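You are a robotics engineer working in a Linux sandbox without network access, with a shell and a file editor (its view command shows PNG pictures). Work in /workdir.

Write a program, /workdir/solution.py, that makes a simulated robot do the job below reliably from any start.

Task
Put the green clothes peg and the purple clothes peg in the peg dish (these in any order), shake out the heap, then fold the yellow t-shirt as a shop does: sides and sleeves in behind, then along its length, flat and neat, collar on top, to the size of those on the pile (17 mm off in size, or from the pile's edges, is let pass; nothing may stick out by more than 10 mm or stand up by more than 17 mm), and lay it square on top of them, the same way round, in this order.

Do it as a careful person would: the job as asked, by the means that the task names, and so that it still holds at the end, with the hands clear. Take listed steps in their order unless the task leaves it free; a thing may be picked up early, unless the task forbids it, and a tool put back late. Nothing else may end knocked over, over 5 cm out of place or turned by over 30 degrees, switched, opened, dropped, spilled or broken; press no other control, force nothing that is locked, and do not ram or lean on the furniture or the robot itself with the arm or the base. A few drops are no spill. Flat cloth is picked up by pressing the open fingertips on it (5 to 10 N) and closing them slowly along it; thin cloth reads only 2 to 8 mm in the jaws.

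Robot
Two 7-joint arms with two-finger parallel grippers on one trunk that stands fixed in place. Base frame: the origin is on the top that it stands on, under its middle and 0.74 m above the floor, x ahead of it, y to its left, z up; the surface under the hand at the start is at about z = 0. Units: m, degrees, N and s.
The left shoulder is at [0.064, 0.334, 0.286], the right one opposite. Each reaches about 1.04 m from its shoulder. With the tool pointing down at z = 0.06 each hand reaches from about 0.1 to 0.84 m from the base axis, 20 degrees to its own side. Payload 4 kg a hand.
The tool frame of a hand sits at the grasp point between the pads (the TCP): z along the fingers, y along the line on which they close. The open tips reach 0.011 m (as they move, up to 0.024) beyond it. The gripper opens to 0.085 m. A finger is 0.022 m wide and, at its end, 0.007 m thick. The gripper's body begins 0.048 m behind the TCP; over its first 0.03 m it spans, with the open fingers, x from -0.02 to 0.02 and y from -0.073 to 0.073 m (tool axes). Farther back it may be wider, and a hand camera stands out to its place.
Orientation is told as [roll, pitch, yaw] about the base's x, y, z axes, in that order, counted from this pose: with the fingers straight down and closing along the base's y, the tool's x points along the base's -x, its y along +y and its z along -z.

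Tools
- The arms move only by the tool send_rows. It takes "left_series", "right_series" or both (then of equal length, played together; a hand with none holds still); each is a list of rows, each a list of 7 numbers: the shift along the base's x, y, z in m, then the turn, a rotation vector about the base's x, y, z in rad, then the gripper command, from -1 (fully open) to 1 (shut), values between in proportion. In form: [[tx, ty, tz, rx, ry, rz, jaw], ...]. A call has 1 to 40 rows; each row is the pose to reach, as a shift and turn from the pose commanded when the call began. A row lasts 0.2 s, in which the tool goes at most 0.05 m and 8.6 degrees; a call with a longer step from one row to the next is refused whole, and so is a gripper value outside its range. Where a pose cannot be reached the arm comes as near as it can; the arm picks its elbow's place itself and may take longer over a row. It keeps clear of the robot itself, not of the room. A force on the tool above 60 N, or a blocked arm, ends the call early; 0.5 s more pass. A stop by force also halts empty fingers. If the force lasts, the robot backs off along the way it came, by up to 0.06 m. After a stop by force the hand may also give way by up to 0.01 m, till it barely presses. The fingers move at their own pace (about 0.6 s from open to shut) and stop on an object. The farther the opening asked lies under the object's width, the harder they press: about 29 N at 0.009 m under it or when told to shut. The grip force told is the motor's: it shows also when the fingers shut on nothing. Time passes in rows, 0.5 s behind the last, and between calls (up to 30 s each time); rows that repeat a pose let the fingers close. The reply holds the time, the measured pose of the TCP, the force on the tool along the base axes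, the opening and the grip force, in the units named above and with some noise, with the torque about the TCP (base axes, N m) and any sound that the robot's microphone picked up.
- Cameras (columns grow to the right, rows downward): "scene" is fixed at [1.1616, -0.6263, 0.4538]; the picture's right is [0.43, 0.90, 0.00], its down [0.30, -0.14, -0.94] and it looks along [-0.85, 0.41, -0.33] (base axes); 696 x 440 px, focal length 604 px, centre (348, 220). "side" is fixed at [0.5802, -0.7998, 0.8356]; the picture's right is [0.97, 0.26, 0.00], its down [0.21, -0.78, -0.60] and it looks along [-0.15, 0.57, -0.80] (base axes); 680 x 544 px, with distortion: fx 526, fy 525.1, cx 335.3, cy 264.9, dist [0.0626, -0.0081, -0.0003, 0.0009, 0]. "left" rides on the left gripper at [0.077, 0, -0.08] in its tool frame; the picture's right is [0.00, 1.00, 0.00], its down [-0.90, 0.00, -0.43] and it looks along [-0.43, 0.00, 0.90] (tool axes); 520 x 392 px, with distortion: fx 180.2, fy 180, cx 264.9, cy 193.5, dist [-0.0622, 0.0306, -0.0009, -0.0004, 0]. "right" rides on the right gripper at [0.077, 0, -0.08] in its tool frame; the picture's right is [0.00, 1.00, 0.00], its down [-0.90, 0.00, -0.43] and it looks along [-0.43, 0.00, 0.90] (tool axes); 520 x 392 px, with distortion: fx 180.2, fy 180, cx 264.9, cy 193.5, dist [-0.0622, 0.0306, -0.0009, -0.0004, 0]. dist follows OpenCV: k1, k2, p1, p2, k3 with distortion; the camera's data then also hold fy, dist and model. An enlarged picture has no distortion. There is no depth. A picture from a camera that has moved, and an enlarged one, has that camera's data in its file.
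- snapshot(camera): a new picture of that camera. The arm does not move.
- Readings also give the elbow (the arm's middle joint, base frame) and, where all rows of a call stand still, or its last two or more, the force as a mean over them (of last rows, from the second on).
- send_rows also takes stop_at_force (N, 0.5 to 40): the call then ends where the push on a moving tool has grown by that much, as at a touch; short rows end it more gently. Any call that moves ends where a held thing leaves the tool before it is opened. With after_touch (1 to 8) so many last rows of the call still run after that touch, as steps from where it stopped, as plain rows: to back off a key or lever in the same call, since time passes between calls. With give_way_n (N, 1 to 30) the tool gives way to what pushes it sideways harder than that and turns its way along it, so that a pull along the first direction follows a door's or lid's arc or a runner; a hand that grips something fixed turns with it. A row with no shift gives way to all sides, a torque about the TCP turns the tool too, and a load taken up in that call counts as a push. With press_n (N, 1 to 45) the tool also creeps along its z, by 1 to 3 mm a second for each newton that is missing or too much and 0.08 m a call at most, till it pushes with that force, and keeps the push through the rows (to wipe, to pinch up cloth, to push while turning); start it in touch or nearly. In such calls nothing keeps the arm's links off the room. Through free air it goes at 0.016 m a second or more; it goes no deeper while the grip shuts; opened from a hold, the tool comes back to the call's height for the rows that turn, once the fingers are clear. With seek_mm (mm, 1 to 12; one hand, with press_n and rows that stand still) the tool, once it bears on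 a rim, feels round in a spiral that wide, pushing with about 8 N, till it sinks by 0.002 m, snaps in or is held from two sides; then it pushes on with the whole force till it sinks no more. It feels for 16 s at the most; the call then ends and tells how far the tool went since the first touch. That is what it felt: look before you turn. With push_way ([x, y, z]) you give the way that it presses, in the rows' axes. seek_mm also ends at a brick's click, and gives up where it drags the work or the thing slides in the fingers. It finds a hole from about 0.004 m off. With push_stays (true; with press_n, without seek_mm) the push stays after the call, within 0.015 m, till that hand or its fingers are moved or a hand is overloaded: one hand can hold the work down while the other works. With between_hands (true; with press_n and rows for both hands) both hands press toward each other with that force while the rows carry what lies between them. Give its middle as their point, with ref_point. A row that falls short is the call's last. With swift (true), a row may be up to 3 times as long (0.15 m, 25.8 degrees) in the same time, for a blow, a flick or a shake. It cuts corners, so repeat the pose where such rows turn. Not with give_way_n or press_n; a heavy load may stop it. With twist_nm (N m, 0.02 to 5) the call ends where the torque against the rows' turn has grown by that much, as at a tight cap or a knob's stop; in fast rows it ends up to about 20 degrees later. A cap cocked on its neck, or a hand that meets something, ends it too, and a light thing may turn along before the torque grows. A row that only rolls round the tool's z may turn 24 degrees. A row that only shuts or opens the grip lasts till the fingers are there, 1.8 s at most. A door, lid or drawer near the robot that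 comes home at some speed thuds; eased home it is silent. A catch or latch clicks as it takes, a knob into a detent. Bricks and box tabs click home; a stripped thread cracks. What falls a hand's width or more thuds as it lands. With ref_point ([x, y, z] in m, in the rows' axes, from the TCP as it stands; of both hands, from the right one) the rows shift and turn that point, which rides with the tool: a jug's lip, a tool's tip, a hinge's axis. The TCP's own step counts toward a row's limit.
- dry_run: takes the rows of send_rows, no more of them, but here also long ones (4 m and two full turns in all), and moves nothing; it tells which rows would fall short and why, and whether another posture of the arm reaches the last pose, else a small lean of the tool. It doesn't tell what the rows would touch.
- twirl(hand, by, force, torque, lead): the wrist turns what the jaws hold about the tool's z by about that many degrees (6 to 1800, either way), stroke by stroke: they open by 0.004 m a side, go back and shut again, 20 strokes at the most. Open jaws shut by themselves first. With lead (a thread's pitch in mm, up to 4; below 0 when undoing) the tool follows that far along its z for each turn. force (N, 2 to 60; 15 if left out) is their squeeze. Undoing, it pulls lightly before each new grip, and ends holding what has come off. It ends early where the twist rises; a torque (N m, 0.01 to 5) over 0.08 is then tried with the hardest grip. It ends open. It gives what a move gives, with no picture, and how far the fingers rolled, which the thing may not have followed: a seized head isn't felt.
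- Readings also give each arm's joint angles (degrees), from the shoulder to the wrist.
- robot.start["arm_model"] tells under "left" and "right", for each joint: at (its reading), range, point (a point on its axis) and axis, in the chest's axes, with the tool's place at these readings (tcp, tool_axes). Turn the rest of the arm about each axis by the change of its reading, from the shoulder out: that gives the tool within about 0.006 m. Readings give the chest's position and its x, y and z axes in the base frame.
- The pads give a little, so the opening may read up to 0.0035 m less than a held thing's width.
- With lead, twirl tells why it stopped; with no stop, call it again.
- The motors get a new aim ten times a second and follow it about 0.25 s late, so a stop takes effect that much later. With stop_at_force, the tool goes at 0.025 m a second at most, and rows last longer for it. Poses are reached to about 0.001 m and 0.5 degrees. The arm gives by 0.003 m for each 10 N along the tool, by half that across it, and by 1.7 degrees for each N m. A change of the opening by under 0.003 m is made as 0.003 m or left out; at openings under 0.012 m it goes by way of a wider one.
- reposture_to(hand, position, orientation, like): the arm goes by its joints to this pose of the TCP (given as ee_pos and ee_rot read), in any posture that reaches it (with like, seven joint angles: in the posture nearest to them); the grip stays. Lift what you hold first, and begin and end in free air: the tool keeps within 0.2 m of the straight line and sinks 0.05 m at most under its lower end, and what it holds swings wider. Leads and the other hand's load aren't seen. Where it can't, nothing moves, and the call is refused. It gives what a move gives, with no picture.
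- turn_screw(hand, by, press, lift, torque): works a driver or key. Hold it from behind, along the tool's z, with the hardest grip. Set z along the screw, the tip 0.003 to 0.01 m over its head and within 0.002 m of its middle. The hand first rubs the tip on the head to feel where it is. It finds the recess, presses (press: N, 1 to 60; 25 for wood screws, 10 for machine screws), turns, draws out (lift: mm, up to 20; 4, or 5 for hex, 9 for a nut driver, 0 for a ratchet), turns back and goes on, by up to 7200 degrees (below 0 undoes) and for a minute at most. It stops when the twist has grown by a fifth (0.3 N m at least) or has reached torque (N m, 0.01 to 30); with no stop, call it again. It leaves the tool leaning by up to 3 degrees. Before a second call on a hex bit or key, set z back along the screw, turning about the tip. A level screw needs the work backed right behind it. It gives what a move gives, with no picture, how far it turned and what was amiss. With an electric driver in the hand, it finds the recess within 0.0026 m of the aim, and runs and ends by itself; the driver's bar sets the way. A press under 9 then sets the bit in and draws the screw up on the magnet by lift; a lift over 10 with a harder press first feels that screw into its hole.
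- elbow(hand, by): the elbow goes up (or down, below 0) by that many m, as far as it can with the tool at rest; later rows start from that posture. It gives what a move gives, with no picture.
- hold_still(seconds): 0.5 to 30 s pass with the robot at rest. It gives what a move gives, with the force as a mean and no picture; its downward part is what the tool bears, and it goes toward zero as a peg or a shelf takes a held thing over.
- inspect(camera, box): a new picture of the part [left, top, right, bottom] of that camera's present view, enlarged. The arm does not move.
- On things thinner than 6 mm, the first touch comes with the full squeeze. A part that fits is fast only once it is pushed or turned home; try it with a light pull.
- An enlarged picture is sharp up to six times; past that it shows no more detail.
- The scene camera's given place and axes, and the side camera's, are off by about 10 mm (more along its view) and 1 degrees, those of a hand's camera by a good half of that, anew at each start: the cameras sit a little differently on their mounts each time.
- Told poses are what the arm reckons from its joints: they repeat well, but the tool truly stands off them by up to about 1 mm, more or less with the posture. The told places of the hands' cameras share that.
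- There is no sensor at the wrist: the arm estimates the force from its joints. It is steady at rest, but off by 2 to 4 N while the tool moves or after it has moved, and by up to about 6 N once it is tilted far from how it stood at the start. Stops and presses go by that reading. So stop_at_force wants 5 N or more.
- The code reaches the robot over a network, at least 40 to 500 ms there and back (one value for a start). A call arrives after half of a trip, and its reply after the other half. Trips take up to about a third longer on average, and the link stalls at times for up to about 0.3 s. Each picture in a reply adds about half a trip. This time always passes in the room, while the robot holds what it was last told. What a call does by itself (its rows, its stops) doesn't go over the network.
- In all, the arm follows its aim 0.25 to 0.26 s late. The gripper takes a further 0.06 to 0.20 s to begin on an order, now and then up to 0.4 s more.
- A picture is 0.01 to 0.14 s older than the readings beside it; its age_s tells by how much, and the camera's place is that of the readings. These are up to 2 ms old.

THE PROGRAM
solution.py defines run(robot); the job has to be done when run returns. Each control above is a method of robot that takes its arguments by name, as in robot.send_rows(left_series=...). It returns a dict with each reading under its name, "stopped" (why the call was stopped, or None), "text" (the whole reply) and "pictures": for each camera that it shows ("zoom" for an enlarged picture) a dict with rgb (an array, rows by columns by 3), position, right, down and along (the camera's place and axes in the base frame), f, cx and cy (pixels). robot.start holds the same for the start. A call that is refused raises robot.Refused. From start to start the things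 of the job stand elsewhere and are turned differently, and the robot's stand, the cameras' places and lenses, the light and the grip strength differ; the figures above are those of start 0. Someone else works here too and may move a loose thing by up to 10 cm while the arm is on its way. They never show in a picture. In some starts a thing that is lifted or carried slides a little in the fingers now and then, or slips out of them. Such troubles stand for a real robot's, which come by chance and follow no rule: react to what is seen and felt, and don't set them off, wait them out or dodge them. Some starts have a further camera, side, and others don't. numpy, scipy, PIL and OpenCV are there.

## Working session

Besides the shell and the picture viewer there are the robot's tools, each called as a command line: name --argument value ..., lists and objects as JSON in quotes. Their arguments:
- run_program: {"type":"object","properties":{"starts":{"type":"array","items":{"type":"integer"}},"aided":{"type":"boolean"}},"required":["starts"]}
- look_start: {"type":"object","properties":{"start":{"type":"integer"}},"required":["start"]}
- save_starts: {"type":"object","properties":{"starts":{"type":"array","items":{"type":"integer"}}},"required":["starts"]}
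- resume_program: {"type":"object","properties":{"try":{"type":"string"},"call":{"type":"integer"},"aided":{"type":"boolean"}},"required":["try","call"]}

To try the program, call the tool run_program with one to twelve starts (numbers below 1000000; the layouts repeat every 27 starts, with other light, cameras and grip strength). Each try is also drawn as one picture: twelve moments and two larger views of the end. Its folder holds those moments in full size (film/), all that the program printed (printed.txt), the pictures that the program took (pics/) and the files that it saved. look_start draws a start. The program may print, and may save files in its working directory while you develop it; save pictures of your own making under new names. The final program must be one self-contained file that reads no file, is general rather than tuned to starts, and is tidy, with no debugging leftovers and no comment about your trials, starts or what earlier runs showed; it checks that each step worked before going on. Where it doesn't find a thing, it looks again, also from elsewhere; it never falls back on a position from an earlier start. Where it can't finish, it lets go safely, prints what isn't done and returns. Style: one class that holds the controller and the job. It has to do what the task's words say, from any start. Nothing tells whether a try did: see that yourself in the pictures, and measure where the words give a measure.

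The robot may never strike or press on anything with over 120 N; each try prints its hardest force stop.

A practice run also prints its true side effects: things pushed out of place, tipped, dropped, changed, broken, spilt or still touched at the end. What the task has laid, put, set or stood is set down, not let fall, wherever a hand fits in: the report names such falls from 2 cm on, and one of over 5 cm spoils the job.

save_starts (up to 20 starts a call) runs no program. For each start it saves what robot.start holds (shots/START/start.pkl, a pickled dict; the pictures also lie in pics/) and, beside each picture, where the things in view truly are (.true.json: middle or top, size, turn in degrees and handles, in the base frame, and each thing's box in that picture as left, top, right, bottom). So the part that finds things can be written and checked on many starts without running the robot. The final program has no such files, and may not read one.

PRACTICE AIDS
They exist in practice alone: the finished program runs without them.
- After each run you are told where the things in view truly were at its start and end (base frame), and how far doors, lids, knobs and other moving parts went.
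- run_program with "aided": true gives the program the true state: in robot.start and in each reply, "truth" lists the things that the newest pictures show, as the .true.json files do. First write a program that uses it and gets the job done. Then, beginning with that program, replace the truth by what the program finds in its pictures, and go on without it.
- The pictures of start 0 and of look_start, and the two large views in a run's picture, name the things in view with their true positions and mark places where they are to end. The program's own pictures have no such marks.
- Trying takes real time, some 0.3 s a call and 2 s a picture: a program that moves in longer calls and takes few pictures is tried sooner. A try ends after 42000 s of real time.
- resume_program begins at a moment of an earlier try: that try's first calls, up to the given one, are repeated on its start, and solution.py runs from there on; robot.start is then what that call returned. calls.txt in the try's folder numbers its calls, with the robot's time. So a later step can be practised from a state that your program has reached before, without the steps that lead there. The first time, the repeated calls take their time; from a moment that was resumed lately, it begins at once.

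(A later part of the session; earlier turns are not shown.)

```bash
cd /workdir && for s in 29 47 53; do echo == $s; sed 's/  */ /g' runs/018_start$s/log.txt | cut -c1-200 | head -40; done; diff runs/018_start29/solution.py runs/017_start29/solution.py | head -120
```

```text
== 29
[55s t=20.6] go 13 l [0.329, -0.05, 0.069, 25.007, -25.897, 133.998, 0.0] F[-0.5, 0.6, 0.8] g0.0 J[45, 32, -20, 137, 141, 30, -152] r [0.448, -0.174, 0.08, -4.168, 4.316, 133.998, 0.0] F[0.0, 0.7, 0.4
[64s t=23.1] turn_over 3 l [0.318, -0.119, 0.1, 12.503, -12.948, 133.998, 0.0] F[0.5, 0.0, 1.5] g0.0 J[100, 39, 56, 109, 129, -37, -151] r [0.404, -0.207, 0.1, -8.336, 8.632, 133.998, 0.0] F[0.1, 0.6,
[76s t=26.8] turn_over 15 l [0.5, -0.421, 0.285, 24.642, -36.066, 140.288, 0.0] F[-1.3, 0.3, 2.2] g0.0 J[80, 62, 75, 43, 105, -59, -176] r [0.594, -0.504, 0.285, 0.0, 0.0, 140.288, 0.0] F[0.2, 0.1, -0
[76s t=26.8] elbow left 0.0722585046862052
[80s t=27.8] turn_over 0 l [0.5, -0.421, 0.285, 24.642, -36.066, 140.288, 0.0] F[-1.2, -0.2, 2.4] g0.0 J[81, 62, 75, 44, 105, -58, -175]
[80s t=27.8] elbow right 0.0010892467874497047
[88s t=30.5] turn_over 14 l [0.393, -0.552, 0.068, 7.085, -47.814, 140.288, 0.0] F[0.4, 0.8, 1.8] g0.0 J[83, 67, 90, 44, 92, -64, -175] r [0.478, -0.645, 0.062, 15.973, 19.232, 140.288, 0.0] F[0.0, 0.
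[88s t=30.5] elbow left 0.10527665575840278
[91s t=31.5] move 0 l [0.498, -0.424, 0.274, 25.503, -34.696, 140.271, 0.0] F[-0.3, 0.9, 1.3] g0.0 J[83, 67, 88, 44, 94, -63, -175]
[91s t=31.5] elbow right 0.001071710469900733
[94s t=32.3] move 14 l [0.393, -0.552, 0.068, 7.085, -47.814, 140.288, 0.0] F[0.5, 0.2, 0.5] g0.0 J[83, 67, 88, 45, 94, -62, -175] r [0.478, -0.645, 0.062, 15.973, 19.232, 140.288, 0.0] F[0.8, 0.8, 0.
[94s t=32.3] elbow left 0.10244453779708457
[97s t=33.2] move 0 l [0.497, -0.425, 0.271, 25.993, -34.806, 140.063, 0.0] F[0.5, 0.2, 0.2] g0.0 J[83, 67, 88, 45, 94, -62, -175]
[97s t=33.2] elbow right 0.0006244040634547643
[100s t=34.1] move 13 l [0.393, -0.552, 0.068, 7.085, -47.814, 140.288, 0.0] F[0.3, 0.4, 1.6] g0.0 J[83, 69, 92, 44, 91, -64, -175] r [0.478, -0.645, 0.062, 15.973, 19.232, 140.288, 0.0] F[0.2, 1.3, 1
[110s t=37.1] turn_over 11 l [0.29, -0.211, 0.26, 12.691, -12.763, 134.837, 0.0] F[-0.2, -1.1, 1.8] g0.0 J[106, 58, 102, 71, 112, -92, -162] r [0.376, -0.298, 0.26, -8.461, 8.509, 134.837, 0.0] F[0.3,
[110s t=37.1] elbow left 0.1517276599299755
[114s t=38.0] move 0 l [0.306, -0.228, 0.286, 12.602, -12.713, 135.369, 0.0] F[-0.1, -1.0, 1.5] g0.0 J[106, 58, 102, 71, 112, -92, -162]
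[114s t=38.0] elbow right 0.0004533366378046688
[119s t=39.3] move 11 l [0.356, -0.079, 0.013, 20.839, -21.581, 133.998, 0.0] F[0.1, -0.8, 1.7] g0.0 J[106, 58, 102, 71, 112, -92, -162] r [0.442, -0.168, 0.009, -4.168, 4.316, 133.998, 0.0] F[0.5, 0.
[119s t=39.3] elbow left 0.1516448627774707
[122s t=40.2] move 0 l [0.306, -0.228, 0.286, 12.602, -12.713, 135.369, 0.0] F[-0.1, -0.9, 1.4] g0.0 J[106, 58, 102, 71, 112, -92, -162]
[122s t=40.2] elbow right 0.0002712457169938842
[127s t=41.5] move 11 l [0.356, -0.079, 0.013, 20.839, -21.581, 133.998, 0.0] F[0.0, -1.1, 1.7] g0.0 J[106, 58, 102, 71, 112, -92, -162] r [0.442, -0.168, 0.009, -4.168, 4.316, 133.998, 0.0] F[0.5, -0
[138s t=45.4] release 10 l [0.322, -0.212, 0.177, 12.81, -12.646, 135.369, 0.024] F[0.1, -2.0, 1.6] g0.024 J[97, 89, 133, 86, 76, -117, -154] r [0.384, -0.275, 0.154, -16.917, 17.024, 134.821, 0.024] 
[141s t=46.2] release 9 l [0.322, -0.212, 0.008, 12.81, -12.646, 135.369, 0.024] F[0.5, -0.3, 2.8] g0.024 J[97, 91, 133, 87, 74, -117, -154] r [0.384, -0.275, 0.009, -16.917, 17.024, 134.821, 0.024] F
[141s t=46.2] elbow left 0.3664323309841237
[143s t=47.1] move 0 l [0.322, -0.212, 0.163, 12.888, -12.709, 135.4, 0.024] F[0.3, -0.2, 2.7] g0.024 J[97, 91, 133, 87, 74, -117, -154]
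[143s t=47.1] elbow right 0.0025595378616760645
[146s t=48.0] move 9 l [0.322, -0.212, 0.008, 12.81, -12.646, 135.369, 0.024] F[0.5, -0.1, 2.9] g0.024 J[97, 91, 133, 87, 74, -117, -154] r [0.384, -0.275, 0.009, -16.917, 17.024, 134.821, 0.024] F[0.
[150s t=49.5] release 4 l [0.322, -0.212, 0.244, 12.794, -12.661, 135.3, 0.024] F[2.3, -0.1, 1.4] g0.024 J[100, 76, 125, 79, 89, -110, -154] r [0.384, -0.275, 0.21, -20.849, 21.292, 134.579, 0.024] F[
[160s t=53.0] go 14 l [0.4, 0.3, 0.34, 0.0, 0.0, 180.0, 0.085] F[0.2, -0.7, 1.1] g0.0852 J[67, 39, 113, 95, 144, -100, -135] r [0.4, -0.3, 0.34, 0.0, 0.0, 180.0, 0.085] F[-0.1, 0.2, 0.6] g0.0848 J[-16
== 47
[46s t=18.0] go 17 l [0.343, 0.073, 0.063, -13.348, -36.601, 78.823, 0.0] F[1.5, -0.4, 2.0] g0.0 J[-11, 42, -29, 122, -39, 31, 125] r [0.31, -0.097, 0.08, -0.0, -0.0, 78.823, 0.0] F[0.1, 1.2, 0.5] g0.
[53s t=19.8] turn_over 4 l [0.279, 0.03, 0.1, -2.809, -14.219, 78.823, 0.0] F[1.4, 0.4, 0.0] g0.0 J[41, 19, -1, 125, -24, 28, 79] r [0.257, -0.089, 0.1, -3.56, 12.935, 78.823, 0.0] F[0.9, 1.8, 0.9] g0
[61s t=22.6] turn_over 10 l [0.227, -0.091, 0.285, 3.896, -19.868, 101.094, 0.0] F[2.5, 0.9, 1.4] g0.0 J[56, 6, -9, 103, -4, 50, 15] r [0.25, -0.21, 0.285, -2.281, 11.634, 101.094, 0.0] F[1.8, 1.7, 0.
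[71s t=25.2] turn_over 10 l [0.3, -0.386, 0.285, 6.757, -26.426, 145.636, 0.0] F[0.4, 0.2, 0.7] g0.0 J[69, 43, -1, 48, -1, 61, -35] r [0.395, -0.462, 0.285, 1.82, 13.292, 145.636, 0.0] F[1.2, 1.4, -0.
[71s t=25.2] elbow left 0.0011139686148382566
[71s t=25.2] elbow right 0.0013025126511199137
[88s t=30.2] turn_over 13 l [0.205, -0.527, 0.065, -7.843, -37.148, 145.636, 0.0] F[0.0, -0.6, -1.1] g0.0 J[70, 68, -12, 43, -11, 36, -29] r [0.293, -0.609, 0.062, 14.111, 20.637, 145.636, 0.0] F[1.4,
[93s t=32.2] release 7 l [0.188, -0.552, 0.069, -2.075, -34.924, 145.636, 0.024] F[3.0, -0.2, 1.0] g0.0241 J[77, 72, -4, 31, -7, 42, -39] r [0.276, -0.634, 0.058, 0.0, 0.0, 145.636, 0.024] F[0.1, 1.0,
[99s t=33.8] release 4 l [0.188, -0.552, 0.149, -8.848, -44.83, 145.636, 0.024] F[0.4, 0.6, -0.2] g0.0241 J[69, 63, -15, 45, -13, 31, -28] r [0.276, -0.634, 0.138, 0.0, 0.0, 145.636, 0.024] F[0.8, 0.0
[114s t=39.2] go 23 l [0.4, 0.3, 0.34, 0.0, 0.0, 180.0, 0.085] F[-1.6, 0.1, 0.7] g0.0853 J[11, 3, 6, 94, 0, 81, -4] r [0.4, -0.3, 0.34, 0.0, 0.0, 180.0, 0.085] F[-0.8, -0.3, 0.2] g0.0847 J[25, 3, 22, 
== 53
[81s t=22.6] go 16 l [0.291, 0.262, 0.054, -12.625, -35.786, 89.003, 0.0] F[-2.9, -0.7, -0.7] g0.0 J[-27, 37, -5, 129, -34, 46, 144] r [0.287, 0.062, 0.078, 0.209, 11.998, 89.003, 0.0] F[1.0, 1.4, -0.
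[138s t=24.3] turn_over 3 l [0.238, 0.196, 0.1, -12.207, -11.789, 89.003, 0.0] F[-0.8, -1.7, -2.2] g0.0 J[20, 13, 7, 136, -24, 41, 97] r [0.233, 0.078, 0.1, 0.313, 17.997, 89.003, 0.0] F[1.2, 0.3, -1.
[173s t=27.3] turn_over 10 l [0.217, 0.143, 0.285, 3.357, -11.184, 116.373, 0.0] F[-3.7, 0.0, -1.8] g0.0 J[19, -17, -14, 120, -12, 67, 33] r [0.267, 0.038, 0.285, -6.0, 16.509, 116.373, 0.0] F[-0.3, -
[184s t=30.3] turn_over 10 l [0.368, 0.004, 0.285, 17.784, -2.781, 171.112, 0.0] F[-4.1, -1.7, -1.1] g0.0 J[27, 12, -35, 97, 24, 62, -62] r [0.484, -0.014, 0.285, -11.856, 1.854, 171.112, 0.0] F[-0.1,
[184s t=30.3] elbow left 0.0034569988988554234
[184s t=30.3] elbow right 0.006561505985797189
[202s t=35.4] turn_over 13 l [0.341, -0.173, 0.063, 13.864, 10.99, 171.112, 0.0] F[-3.0, -2.0, 0.2] g0.0 J[58, 54, -24, 68, 38, 71, -82] r [0.456, -0.196, 0.064, -7.066, 32.482, 171.112, 0.0] F[0.3, -
[209s t=37.6] release 7 l [0.337, -0.202, 0.061, 17.784, -2.781, 171.112, 0.024] F[-1.9, -2.7, -0.7] g0.024 J[58, 48, -22, 82, 44, 51, -92] r [0.451, -0.226, 0.06, -11.856, 1.854, 171.112, 0.024] F[1.
[214s t=39.4] release 4 l [0.337, -0.202, 0.141, 17.784, -2.781, 171.112, 0.024] F[-2.7, -2.5, -2.7] g0.024 J[56, 42, -26, 78, 40, 60, -86] r [0.451, -0.226, 0.14, -11.856, 1.854, 171.112, 0.024] F[1.
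[224s t=43.3] go 15 l [0.4, 0.3, 0.34, 0.0, 0.0, 180.0, 0.085] F[-3.4, -2.4, -1.4] g0.0853 J[-14, 4, -20, 93, 1, 81, -6] r [0.4, -0.3, 0.34, 0.0, 0.0, 180.0, 0.085] F[0.0, 1.3, -0.5] g0.0848 J[-12, 4,
76d75
< ELBOW = len(HAND_BALLS) + 3     # the elbow's place among the balls of an arm
98,102d96
< def sideways(p):
<     """The lean across the line on which the fingers close."""
<     return p[3:5] @ toward(p[5])
< 
< 
467c461
< CREASE, WAIST = 0.088, 0.226    # the sides are folded in at x = -CREASE and CREASE, the hem is folded up at y = WAIST
---
> CREASE, WAIST = 0.088, 0.229    # the sides are folded in at x = -CREASE and CREASE, the hem is folded up at y = WAIST
584,588c578,579
< def tip_grips(outline, rank=0, held=()):
<     """Grips on two corners of the outline that lie far apart and were not just held, the one farther from the robot first."""
<     def merit(pair):
<         return np.linalg.norm(pair[0] - pair[1]) - 0.15 * sum(any(np.linalg.norm(point - place) < 0.09 for place in held) for point in pair)
< 
---
> def tip_grips(outline, rank):
>     """Grips on two corners of the outline that lie far apart, the one farther from the robot first."""
590c581
<     pairs = sorted(itertools.combinations(corners if len(corners) > 1 else outline[::20], 2), key=merit, reverse=True)
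---
>     pairs = sorted(itertools.combinations(corners if len(corners) > 1 else outline[::20], 2), key=lambda ab: -np.linalg.norm(ab[0] - ab[1]))
651c642
<     lifted, over = moved(start, 0, 0.13), moved(end, 0, -0.175)
---
>     lifted, over = moved(start, 0, 0.13), moved(end, 0, -0.19)
655c646
<               ((0.163, 0.19, 0), (0.121, 0.166, 5), (0.066, 0.128, 12), (0.025, 0.071, 20), (0.005, 0.029, 25), (0, 0.008, 25))]
---
>               ((0.17, 0.19, 0), (0.127, 0.166, 5), (0.07, 0.128, 12), (0.026, 0.071, 20), (0.005, 0.029, 25), (0, 0.008, 25))]
660,673d650
< def steadied(path):
<     """The path with each hand leaning sideways from the start much as it must at the end, so that it twists the cloth little.
< 
<     Cloth leaves the fingers the way they point, so the fingertips are also set back against their lean.
<     """
<     final = {hand: np.clip(sideways(p), -18, 18) for hand, p in path[-1].items()}
<     first, *rest = [ease({hand: changed(p, lean=p[3:5] + toward(p[5]) * (final[hand] - sideways(p))) for hand, p in poses.items()},
<                          poses is path[0])[1] for poses in path]
<     for poses in rest:
<         for hand, p in poses.items():
<             p[:2] -= 0.0003 * p[3:5] - toward(p[5]) * (0.0001 * sideways(p) + 0.0002 * sideways(first[hand]))
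<     return [first] + rest
< 
< 
702d678
<         self.shaken = False
736,751d711
<     def raise_elbows(self, hands):
<         """Swings up each elbow that has sunk to one side."""
<         for hand in hands:
<             sunk = arm_model(hand, self.at[hand][None])[1][0, ELBOW, 2] - self.reading[hand + '_elbow'][2]
<             self.say('elbow', hand, sunk)  # DEV
<             if sunk > 0.015:
<                 try:
<                     self.reading = self.robot.elbow(hand=hand, by=float(sunk))
<                     self.say_move([hand], False, 0)  # DEV
<                 except self.robot.Refused:
<                     self.say('REFUSED elbow')  # DEV
<                     continue
< 
<     def rest(self, seconds):
<         self.reading, self.still = self.robot.hold_still(seconds=seconds), True
< 
783d742
<                     self.raise_elbows(hands)
825c784
<             self.rest(0.5)
---
>             self.reading, self.still = self.robot.hold_still(seconds=0.5), True
954,955c913,914
<     def peg_grip(self, frame, points, others, margin):
<         """Where on a peg, and how wide open, the fingers pass best between it, the other peg and the dish with a margin."""
---
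>     def peg_grip(self, frame, points, others):
>         """Where on a peg, and how wide open, the fingers pass best between it and its neighbours."""
963c922
<                          box_distance(self.dish, DISH, outer(finger, CORNERS * (0.008, 0.022))).min() - margin]
---
>                          box_distance(self.dish, DISH, outer(finger, CORNERS * (0.008, 0.022))).min()]
975c934
<     def put_peg(self, name, pegs, failures):
---
>     def put_peg(self, name, pegs):
992c951
<         grip, gap = self.peg_grip(*peg, others, 0.002 * (1 + failures))
---
>         grip, gap = self.peg_grip(*peg, others)
1022d980
<         tried = []
1032,1034c990
<             name = max(loose, key=lambda peg: np.linalg.norm(pegs[peg][0][:2] - self.dish[:2]))
<             self.put_peg(name, pegs, tried.count(name))
<             tried.append(name)
---
>             self.put_peg(max(loose, key=lambda name: np.linalg.norm(pegs[name][0][:2] - self.dish[:2])), pegs)
1076c1032
<         start = ease({hand: changed(p, xy=outer(own[hand], (0, -gap / 3)), lean=toward(own[hand][2]) * tilt + toward(p[5]) * sideways(p))
---
>         start = ease({hand: changed(p, xy=outer(own[hand], (0, -gap / 3)), lean=toward(own[hand][2]) * tilt)
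1305c1261
<         if lifted and (step is DRAPE or not self.shaken):
---
>         if lifted and step is DRAPE:
1308d1263
<             self.shaken = True
1318c1273
<         grip = min(self.cleared(tip_grips(outline)), key=lambda grip: np.linalg.norm(grip[:2] - tip))
---
>         grip = min(self.cleared(tip_grips(outline, 0)), key=lambda grip: np.linalg.norm(grip[:2] - tip))
1329,1330c1284,1285
<         goal, done, shunned, held, misses = outer(self.sites[0][1], (0, LENGTH / 2)), [], [], [], 0
<         for attempt in range(12):
---
>         goal, done, shunned = outer(self.sites[0][1], (0, LENGTH / 2)), [], []
>         for attempt in range(10):
1332c1287
```

```bash
cd /workdir && cat src/z_run.py; sed -n 1,152p src/e_job.py; sed -n 146,204p src/c_vision.py; tail -22 runs/020_start50/calls.txt | cut -c1-150; tail -30 runs/018_start29/solution.py
```

```text
    # ------------------------------------------------------------ the job

    def fold_shirt(self):
        """Takes the shirt from however it lies to the top of the pile."""
        self.plan_sites()
        outline, shirt = self.spread()
        steps = min((steps_from(first) for first in (-1, 1)), key=lambda steps: self.total_effort(steps[:2], shirt))
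        outline, shirt = self.fold_side(steps, outline, shirt)
        outline, shirt = self.fold_side(steps[1:], outline, shirt)
        outline, shirt = self.fold_length(outline, shirt)
        self.stack(outline, shirt)
        self.flatten()

    def tidy_shirt(self):
        """Folds the shirt onto the pile, from the beginning again if it gets out of shape."""
        self.find('blue', 0.24, PILE_TOP, self.measure_pile)
        for tries_left in 2, 1, 0:
            try:
                return self.fold_shirt()
            except (RuntimeError, ValueError, IndexError) as trouble:
                self.say('TROUBLE', __import__('traceback').format_exc())  # DEV
                if not tries_left:
                    raise
                print(f'Beginning the shirt again: {trouble}.')
                self.withdraw()

    def withdraw(self):
        """Sets down whatever a hand still holds and takes both hands clear."""
        for hand in HANDS:
            if self.at[hand][6] < 0.001 and self.holds_cloth([hand]):
                self.move([{hand: self.above(self.at[hand], 0.004)}], stop_at_force=8)
                self.move([self.shifted([hand], gap=0.03)] * 3)
        self.go(REST)

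    def run(self):
        todo = ['putting the pegs in the dish', 'folding the shirt onto the pile']
        try:
            self.home()
            self.survey()
            self.find('blue', 0.24, PILE_TOP, self.measure_pile)
            self.keep()  # DEV
            for step in self.tidy_pegs, self.tidy_shirt:
                step()
                todo.pop(0)
        except Exception as trouble:
            self.say('TROUBLE', __import__('traceback').format_exc())  # DEV
            print(f'Not done: {" and ".join(todo)} ({trouble}).')
        self.withdraw()
        print(f'took {self.clock() - self.t0:.0f} s', '.' * 1300)  # DEV


KNOBS = dict()  # DEV


def run(robot):
    ShirtFolder(robot).run()

# ---------------------------------------------------------------- the controller and the job

TRANSIT = 0.14      # fingertip height at which a hand passes over everything
SLIDE = 1.2         # the effort from which the shirt is rather slid to a better place


class ShirtFolder:
    """Drives the two arms and does the job."""

    def __init__(self, robot):
        self.robot, self.reading, self.still = robot, robot.start, False
        self.at = {}                                # the pose last commanded, by hand
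        self.fix, self.grey = {}, {}                # by hand: its camera's correction and the counter's colour in it
        self.counter = self.counter_size = self.board = self.pile = self.dish = None
        self.places = {}                            # where the shirt, the pile and the pegs were last seen
        self.sites, self.drapes = [], []            # costs and frames of places to fold the shirt, and to first lay it out
        self.shaken = False
        for hand in HANDS:
            self.sync(hand, OPEN)
        self.dev_start()  # DEV

    # ------------------------------------------------------------ moving

    def sync(self, hand, gap):
        """Takes the measured pose for the commanded one."""
        turn = Rotation.from_euler('xyz', self.reading[hand + '_ee_rot'], degrees=True)
        fingers = turn.apply([0, 0, -1])
        lean = unit(fingers[:2]) * np.degrees(np.arccos(min(-fingers[2], 1)))
        p = np.array([*(self.reading[hand + '_ee_pos'] + fingers * tip_reach(gap)), *lean, 0, gap])
        p[5] = (turn_of(p).inv() * turn).as_rotvec(degrees=True)[2]
        p[5] += wrap(roll_of(hand, p)) - roll_of(hand, p)
        self.at[hand] = p

    def home(self):
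        """Brings each arm to rest with its elbow up and its wrist untwisted."""
        todo = list(HANDS)
        for hand in HANDS * 2:
            if hand in todo:
                p, side = REST[hand], 1 if hand == 'left' else -1
                joints = [-side * heading(p[:2] - SHOULDER[hand][:2]), 15, 0, 90, 0, 75, -side * roll_of(hand, p)]
                try:
                    self.reading = self.robot.reposture_to(hand=hand, position=tcp_of(p).tolist(), like=np.array(joints).tolist(),
                                                           orientation=[0, 0, float(wrap(p[5]))])
                except self.robot.Refused:
                    continue
                self.sync(hand, self.reading[hand + '_finger_gap'])
                todo.remove(hand)
        if todo:
            raise RuntimeError('an arm cannot be brought to rest')

    def raise_elbows(self, hands):
        """Swings up each elbow that has sunk to one side."""
        for hand in hands:
            sunk = arm_model(hand, self.at[hand][None])[1][0, ELBOW, 2] - self.reading[hand + '_elbow'][2]
            self.say('elbow', hand, sunk)  # DEV
            if sunk > 0.015:
                try:
                    self.reading = self.robot.elbow(hand=hand, by=float(sunk))
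                    self.say_move([hand], False, 0)  # DEV
                except self.robot.Refused:
                    self.say('REFUSED elbow')  # DEV
                    continue

    def rest(self, seconds):
        self.reading, self.still = self.robot.hold_still(seconds=seconds), True

    def rows(self, poses):
        return {hand + '_series': [[*(tcp_of(p[hand]) - tcp_of(self.at[hand])).tolist(),
                                    *(turn_of(p[hand]) * turn_of(self.at[hand]).inv()).as_rotvec().tolist(),
                                    float(np.clip(1 - 2 * p[hand][6] / OPEN, -1, 1))] for p in poses] for hand in poses[0]}

    def move(self, path, step=0.044, rows=16, persist=0, **how):
        """Follows a path, at most `step` a row and `rows` a call. False if it was cut short.

        With `persist` it takes the path up again so many times, unless the hands have met something.
        """
        hands = [hand for hand in HANDS if any(hand in poses for poses in path)]
        full = [{hand: self.at[hand] for hand in hands}]
        for poses in path:
            full.append({**full[-1], **poses})
        pace, self.still = 3 if how.get('swift') else 1, False
        dense = between(full, step * pace, 8 * pace)[1:]
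        for part in np.array_split(np.arange(len(dense)), -(-len(dense) // rows)):
            try:
                self.reading = self.robot.send_rows(**self.rows([dense[k] for k in part]), **how)
                short = bool(self.reading['stopped']) or 'out of reach' in self.reading['text']
            except self.robot.Refused as refusal:
                self.say('REFUSED', refusal)  # DEV
                self.reading, short = self.robot.hold_still(seconds=0.5), True
            self.at.update({hand: dense[part[-1]][hand].copy() for hand in hands})
            short |= any(np.linalg.norm(tcp_of(self.at[hand]) - self.reading[hand + '_ee_pos']) > 0.015 for hand in hands)
            self.say_move(hands, short, len(part))  # DEV
            if short:
                for hand in hands:
                    self.sync(hand, self.at[hand][6])
                reached = min(part, key=lambda k: sum(np.linalg.norm(dense[k][hand][:3] - self.at[hand][:3]) for hand in hands))
                if persist and reached + 1 < len(dense) and not re.search('force|block', self.reading['stopped'] or ''):
                    self.raise_elbows(hands)
                    self.move(dense[reached + 1:], step, rows, persist - 1, **how)
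                return False
        return True

    def shifted(self, hands, shift=(0, 0, 0), **new):
        return {hand: changed(self.at[hand], shift, **new) for hand in hands}

    def parked(self, path):
        """A pose for the hand that has no part in a path, well clear of it."""
        busy, = path[0]
        idle, dense = HANDS[busy == 'left'], between([{busy: self.at[busy]}] + path, 0.08, 30)
        spots = np.array([changed(self.at[idle], z=max(self.at[idle][2], 0.25)), REST[idle], ASIDE[idle]])
        swept = arm_model(busy, np.array([poses[busy] for poses in dense]))[1].reshape(-1, 4) + [0, 0, 0, 0.06]
        lack, balls = arm_model(idle, spots)
        return {idle: spots[(lack + overlap(balls, swept) + [0, 0.001, 0.002]).argmin()]}

    def go(self, goal):
        """Takes both hands through free air to their goals."""
        for _ in range(2):
            now, end = (ease({h: changed(p, z=max(p[2], TRANSIT)) for h, p in poses.items()})[1] for poses in (self.at, goal))
            clear = {hand: changed(p, xy=ASIDE[hand][:2], z=0.25, lean=(0, 0)) for hand, p in now.items()}
            ways = [[], [REST], [clear], [clear, REST]]
            for hand in HANDS:
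                ways += [[{**now, hand: end[hand]}], [{**now, hand: clear[hand]}, {**end, hand: ASIDE[hand]}]]
            way = min(ways, key=lambda via: np.linalg.norm(strain([now, *via, end])) + 0.003 * len(via))
            if self.move([now, *way, end, goal], rows=40):
                return True
            self.move([{hand: changed(p, z=max(p[2], TRANSIT)) for hand, p in self.at.items()}])
            self.home()
        return False

    def approach(self, path, above, gap):
        """Brings the hands over the start of a path."""
        goal = ease({hand: changed(p, -above * tool_axes(p)[:, 2], gap=gap) for hand, p in path[0].items()})[1]
        return self.go(goal if len(goal) > 1 else {**goal, **self.parked(path)})

    # ------------------------------------------------------------ looking

    def picture(self, hand, cells=None, z=0.0):
        """A picture from a hand at rest; with the cells of a map, enlarged on what it can see of them."""
        if not self.still:
            self.rest(0.5)
        picture = self.robot.snapshot(camera=hand)['pictures'][hand]
        if cells is not None:
            place, axes = camera_of(picture, self.fix[hand])
            spots = cells[::20, ::20].reshape(-1, 2)
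            rays = (np.c_[spots, np.full(len(spots), z)] - place) @ axes.T
            pixels = picture['f'] * rays[:, :2] / np.maximum(rays[:, 2:], 0.02) + [picture['cx'], picture['cy']]
            low, high = (np.clip(edge, [70, 0], [450, 256]) for edge in (pixels.min(0), pixels.max(0)))
            if (high - low).min() > 20:
                picture = self.robot.inspect(camera=hand, box=[int(v) for v in (*low, *high)])['pictures']['zoom']
        return {**picture, 'hand': hand, 'gap': self.reading[hand + '_finger_gap']}

def straighten(frame, points, band):
    """Frame and size of a four-sided patch: its y axis midway between the long sides, its origin in the middle."""
    for _ in range(3):
        x, y = inner(frame, points).T
        levels = np.linspace(*(y.min() + np.ptp(y) * np.array(band)), 12)
        sides = np.array([np.percentile(x[np.abs(y - level) < 0.005], (0.5, 99.5)) for level in levels])
        slope, middle = np.polyfit(levels, sides.mean(1), 1)
        frame = moved(frame, middle, (y.min() + y.max()) / 2, -np.degrees(np.arctan(slope)))
    return frame, np.array([np.median(np.diff(sides)), np.ptp(y)])


def find_pile(points):
    """Frame of the pile's top, its y axis toward the collar, whose tips stand out from that end."""
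    frame, size = straighten(tight_box(points)[0], points, (0.15, 0.8))
    y = inner(frame, points)[:, 1]
    if (y > size[1] / 2 - 0.012).sum() > (y < 0.012 - size[1] / 2).sum():
        frame = moved(frame, turn=180)
    return straighten(frame, points, (0.12, 0.82))[0]


def find_dish(colour, seen, cells, guess=None):
    """Frame of the rim that is whiter than its surroundings, and how clearly: about a quarter for each side."""
    white = blur(np.log(colour.min(2) + 0.05), 0.7)
    weight = np.float32(seen & ~ndimage.binary_dilation(tinted(colour, 'green') | tinted(colour, 'purple'), iterations=2))
    spread = np.linspace(-0.36, 0.36, 24)[:, None]
    sides = [(normal * DISH / 2 + spread * normal[::-1] * DISH, normal) for normal in np.array([[1, 0], [-1, 0], [0, 1], [0, -1]])]
    bands = np.array([[edge + normal * out for out in (-0.002, 0.003, -0.01)] for edge, normal in sides])

    def clearness(frames):
        axes = np.stack([toward(frames[:, 2] - 90).T, toward(frames[:, 2]).T], 1)
        spots = np.float32((frames[:, None, :2] + bands.reshape(-1, 2) @ axes - cells[0, 0]) * 1000)
        value, known = (cv2.remap(image, spots, None, cv2.INTER_LINEAR).reshape(-1, *bands.shape[:3]) for image in (white, weight))
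        known = known[:, :, 0] * known[:, :, 1]
        outside, inside = (((value[:, :, 0] - value[:, :, k]) * known).sum(-1) / (known.sum(-1) + 1) for k in (1, 2))
        rough = (np.abs(np.diff(value[:, :, 0])) * known[..., 1:] * known[..., :-1]).mean(-1)
        return (np.minimum(outside - rough, 0.2) * 5 + 0.03 * outside + 0.2 * np.minimum(inside, 0.1)).mean(1)

    if guess is None:
        pale = cv2.erode(np.where(weight > 0, white, 9).astype('f4'), disc(12)) > np.percentile(white[seen], 90) - 1.3
        places = np.vstack([cells[0, 0], cells[::3, ::3][(pale & seen)[::3, ::3]]])
        tries = np.vstack([np.c_[places, np.full(len(places), angle)] for angle in range(0, 180, 5)])
        scores = np.concatenate([clearness(part) for part in np.array_split(tries, len(tries) // 5000 + 1)])
        guess = tries[np.argsort(-scores)[:20], None]
    tries = guess + np.array([*itertools.product(*[np.arange(-3, 4) / 1000] * 2, range(-3, 4))])
    scores = clearness(tries.reshape(-1, 3))
    return tries.reshape(-1, 3)[scores.argmax()], scores.max()


def find_peg(colour, cells, name, allowed):
    """Frame (y along it) and points of the peg of this colour, or None."""
    labels, count = ndimage.label(closed(opened(tinted(colour, name) & allowed, 1), 3))
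    for label in 1 + np.argsort(-np.bincount(labels.ravel())[1:]):
        points = cells[labels == label]
        frame, size = tight_box(points)
        if 0.05 < size[1] < 0.095 and 0.007 < size[0] < 0.035:
            frame[2] = heading(np.linalg.eigh(np.cov(points.T))[1][:, 1])
            return moved(frame, np.mean(np.percentile(inner(frame, points)[:, 0], (5, 95)))), points
    return None

262 485.9 s reposture_to
263 489.1 s reposture_to
264 491.5 s send_rows
265 493.1 s send_rows
266 494.1 s send_rows
267 496.3 s send_rows
268 497.3 s send_rows
269 499.6 s send_rows
270 500.7 s hold_still
271 500.8 s snapshot
272 500.9 s inspect
273 501.6 s inspect
274 501.7 s inspect
275 503.2 s send_rows
276 504.3 s hold_still
277 504.4 s snapshot
278 504.6 s inspect
279 505.6 s send_rows
280 506.7 s hold_still
281 506.8 s snapshot
282 507.0 s inspect
283 510.5 s send_rows
            for step in self.tidy_pegs, self.tidy_shirt:
                step()
                todo.pop(0)
        except Exception as trouble:
            self.say('TROUBLE', __import__('traceback').format_exc())  # DEV
            print(f'Not done: {" and ".join(todo)} ({trouble}).')
        self.withdraw()
        print(f'took {self.clock() - self.t0:.0f} s', '.' * 1300)  # DEV


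KNOBS = dict()  # DEV


def run(robot):
    ShirtFolder(robot).run()


def run(robot):
    j = ShirtFolder(robot); j.pile, j.board, shirt = map(np.array, {47: ([0.2738896897661127, -0.5269291634189227, 55.63645251579614], [0.24458108924127342, -0.5662484453970488, 54.23645251579614], [0.5767, -0.087, 168.8232]), 29: ([0.46726789684393194, -0.5618993454587583, 50.288152296926796], [0.4344219437689571, -0.5983155968665645, 48.8881522969268], [0.5864, 0.0571, 223.9984]), 53: ([0.403650228560673, -0.1282696775857524, 81.11210739184958], [0.39410366443947914, -0.17637230863104902, 79.71210739184957], [0.5487, 0.1362, 179.003])}[j.number])
    j.home()
    grips = [moved(shirt, *g) for g in STACK.grips]
    cost, path = j.plan_stack(grips); path = steadied(path)
    path[-1] = {hand: resting(p, PILE_TOP + 0.006) for hand, p in path[-1].items()}
    j.holds_cloth = lambda hands: True
    j.dev_shot = lambda *a: None
    j.approach(path, 0.08, 0.0)
    print(j.turn_over(path, shirt), j.reading['text'])
    j.go(REST)
    print(robot.elbow(hand='left', by=-0.05)['text'])
    print(robot.elbow(hand='left', by=0.3)['text'])
```

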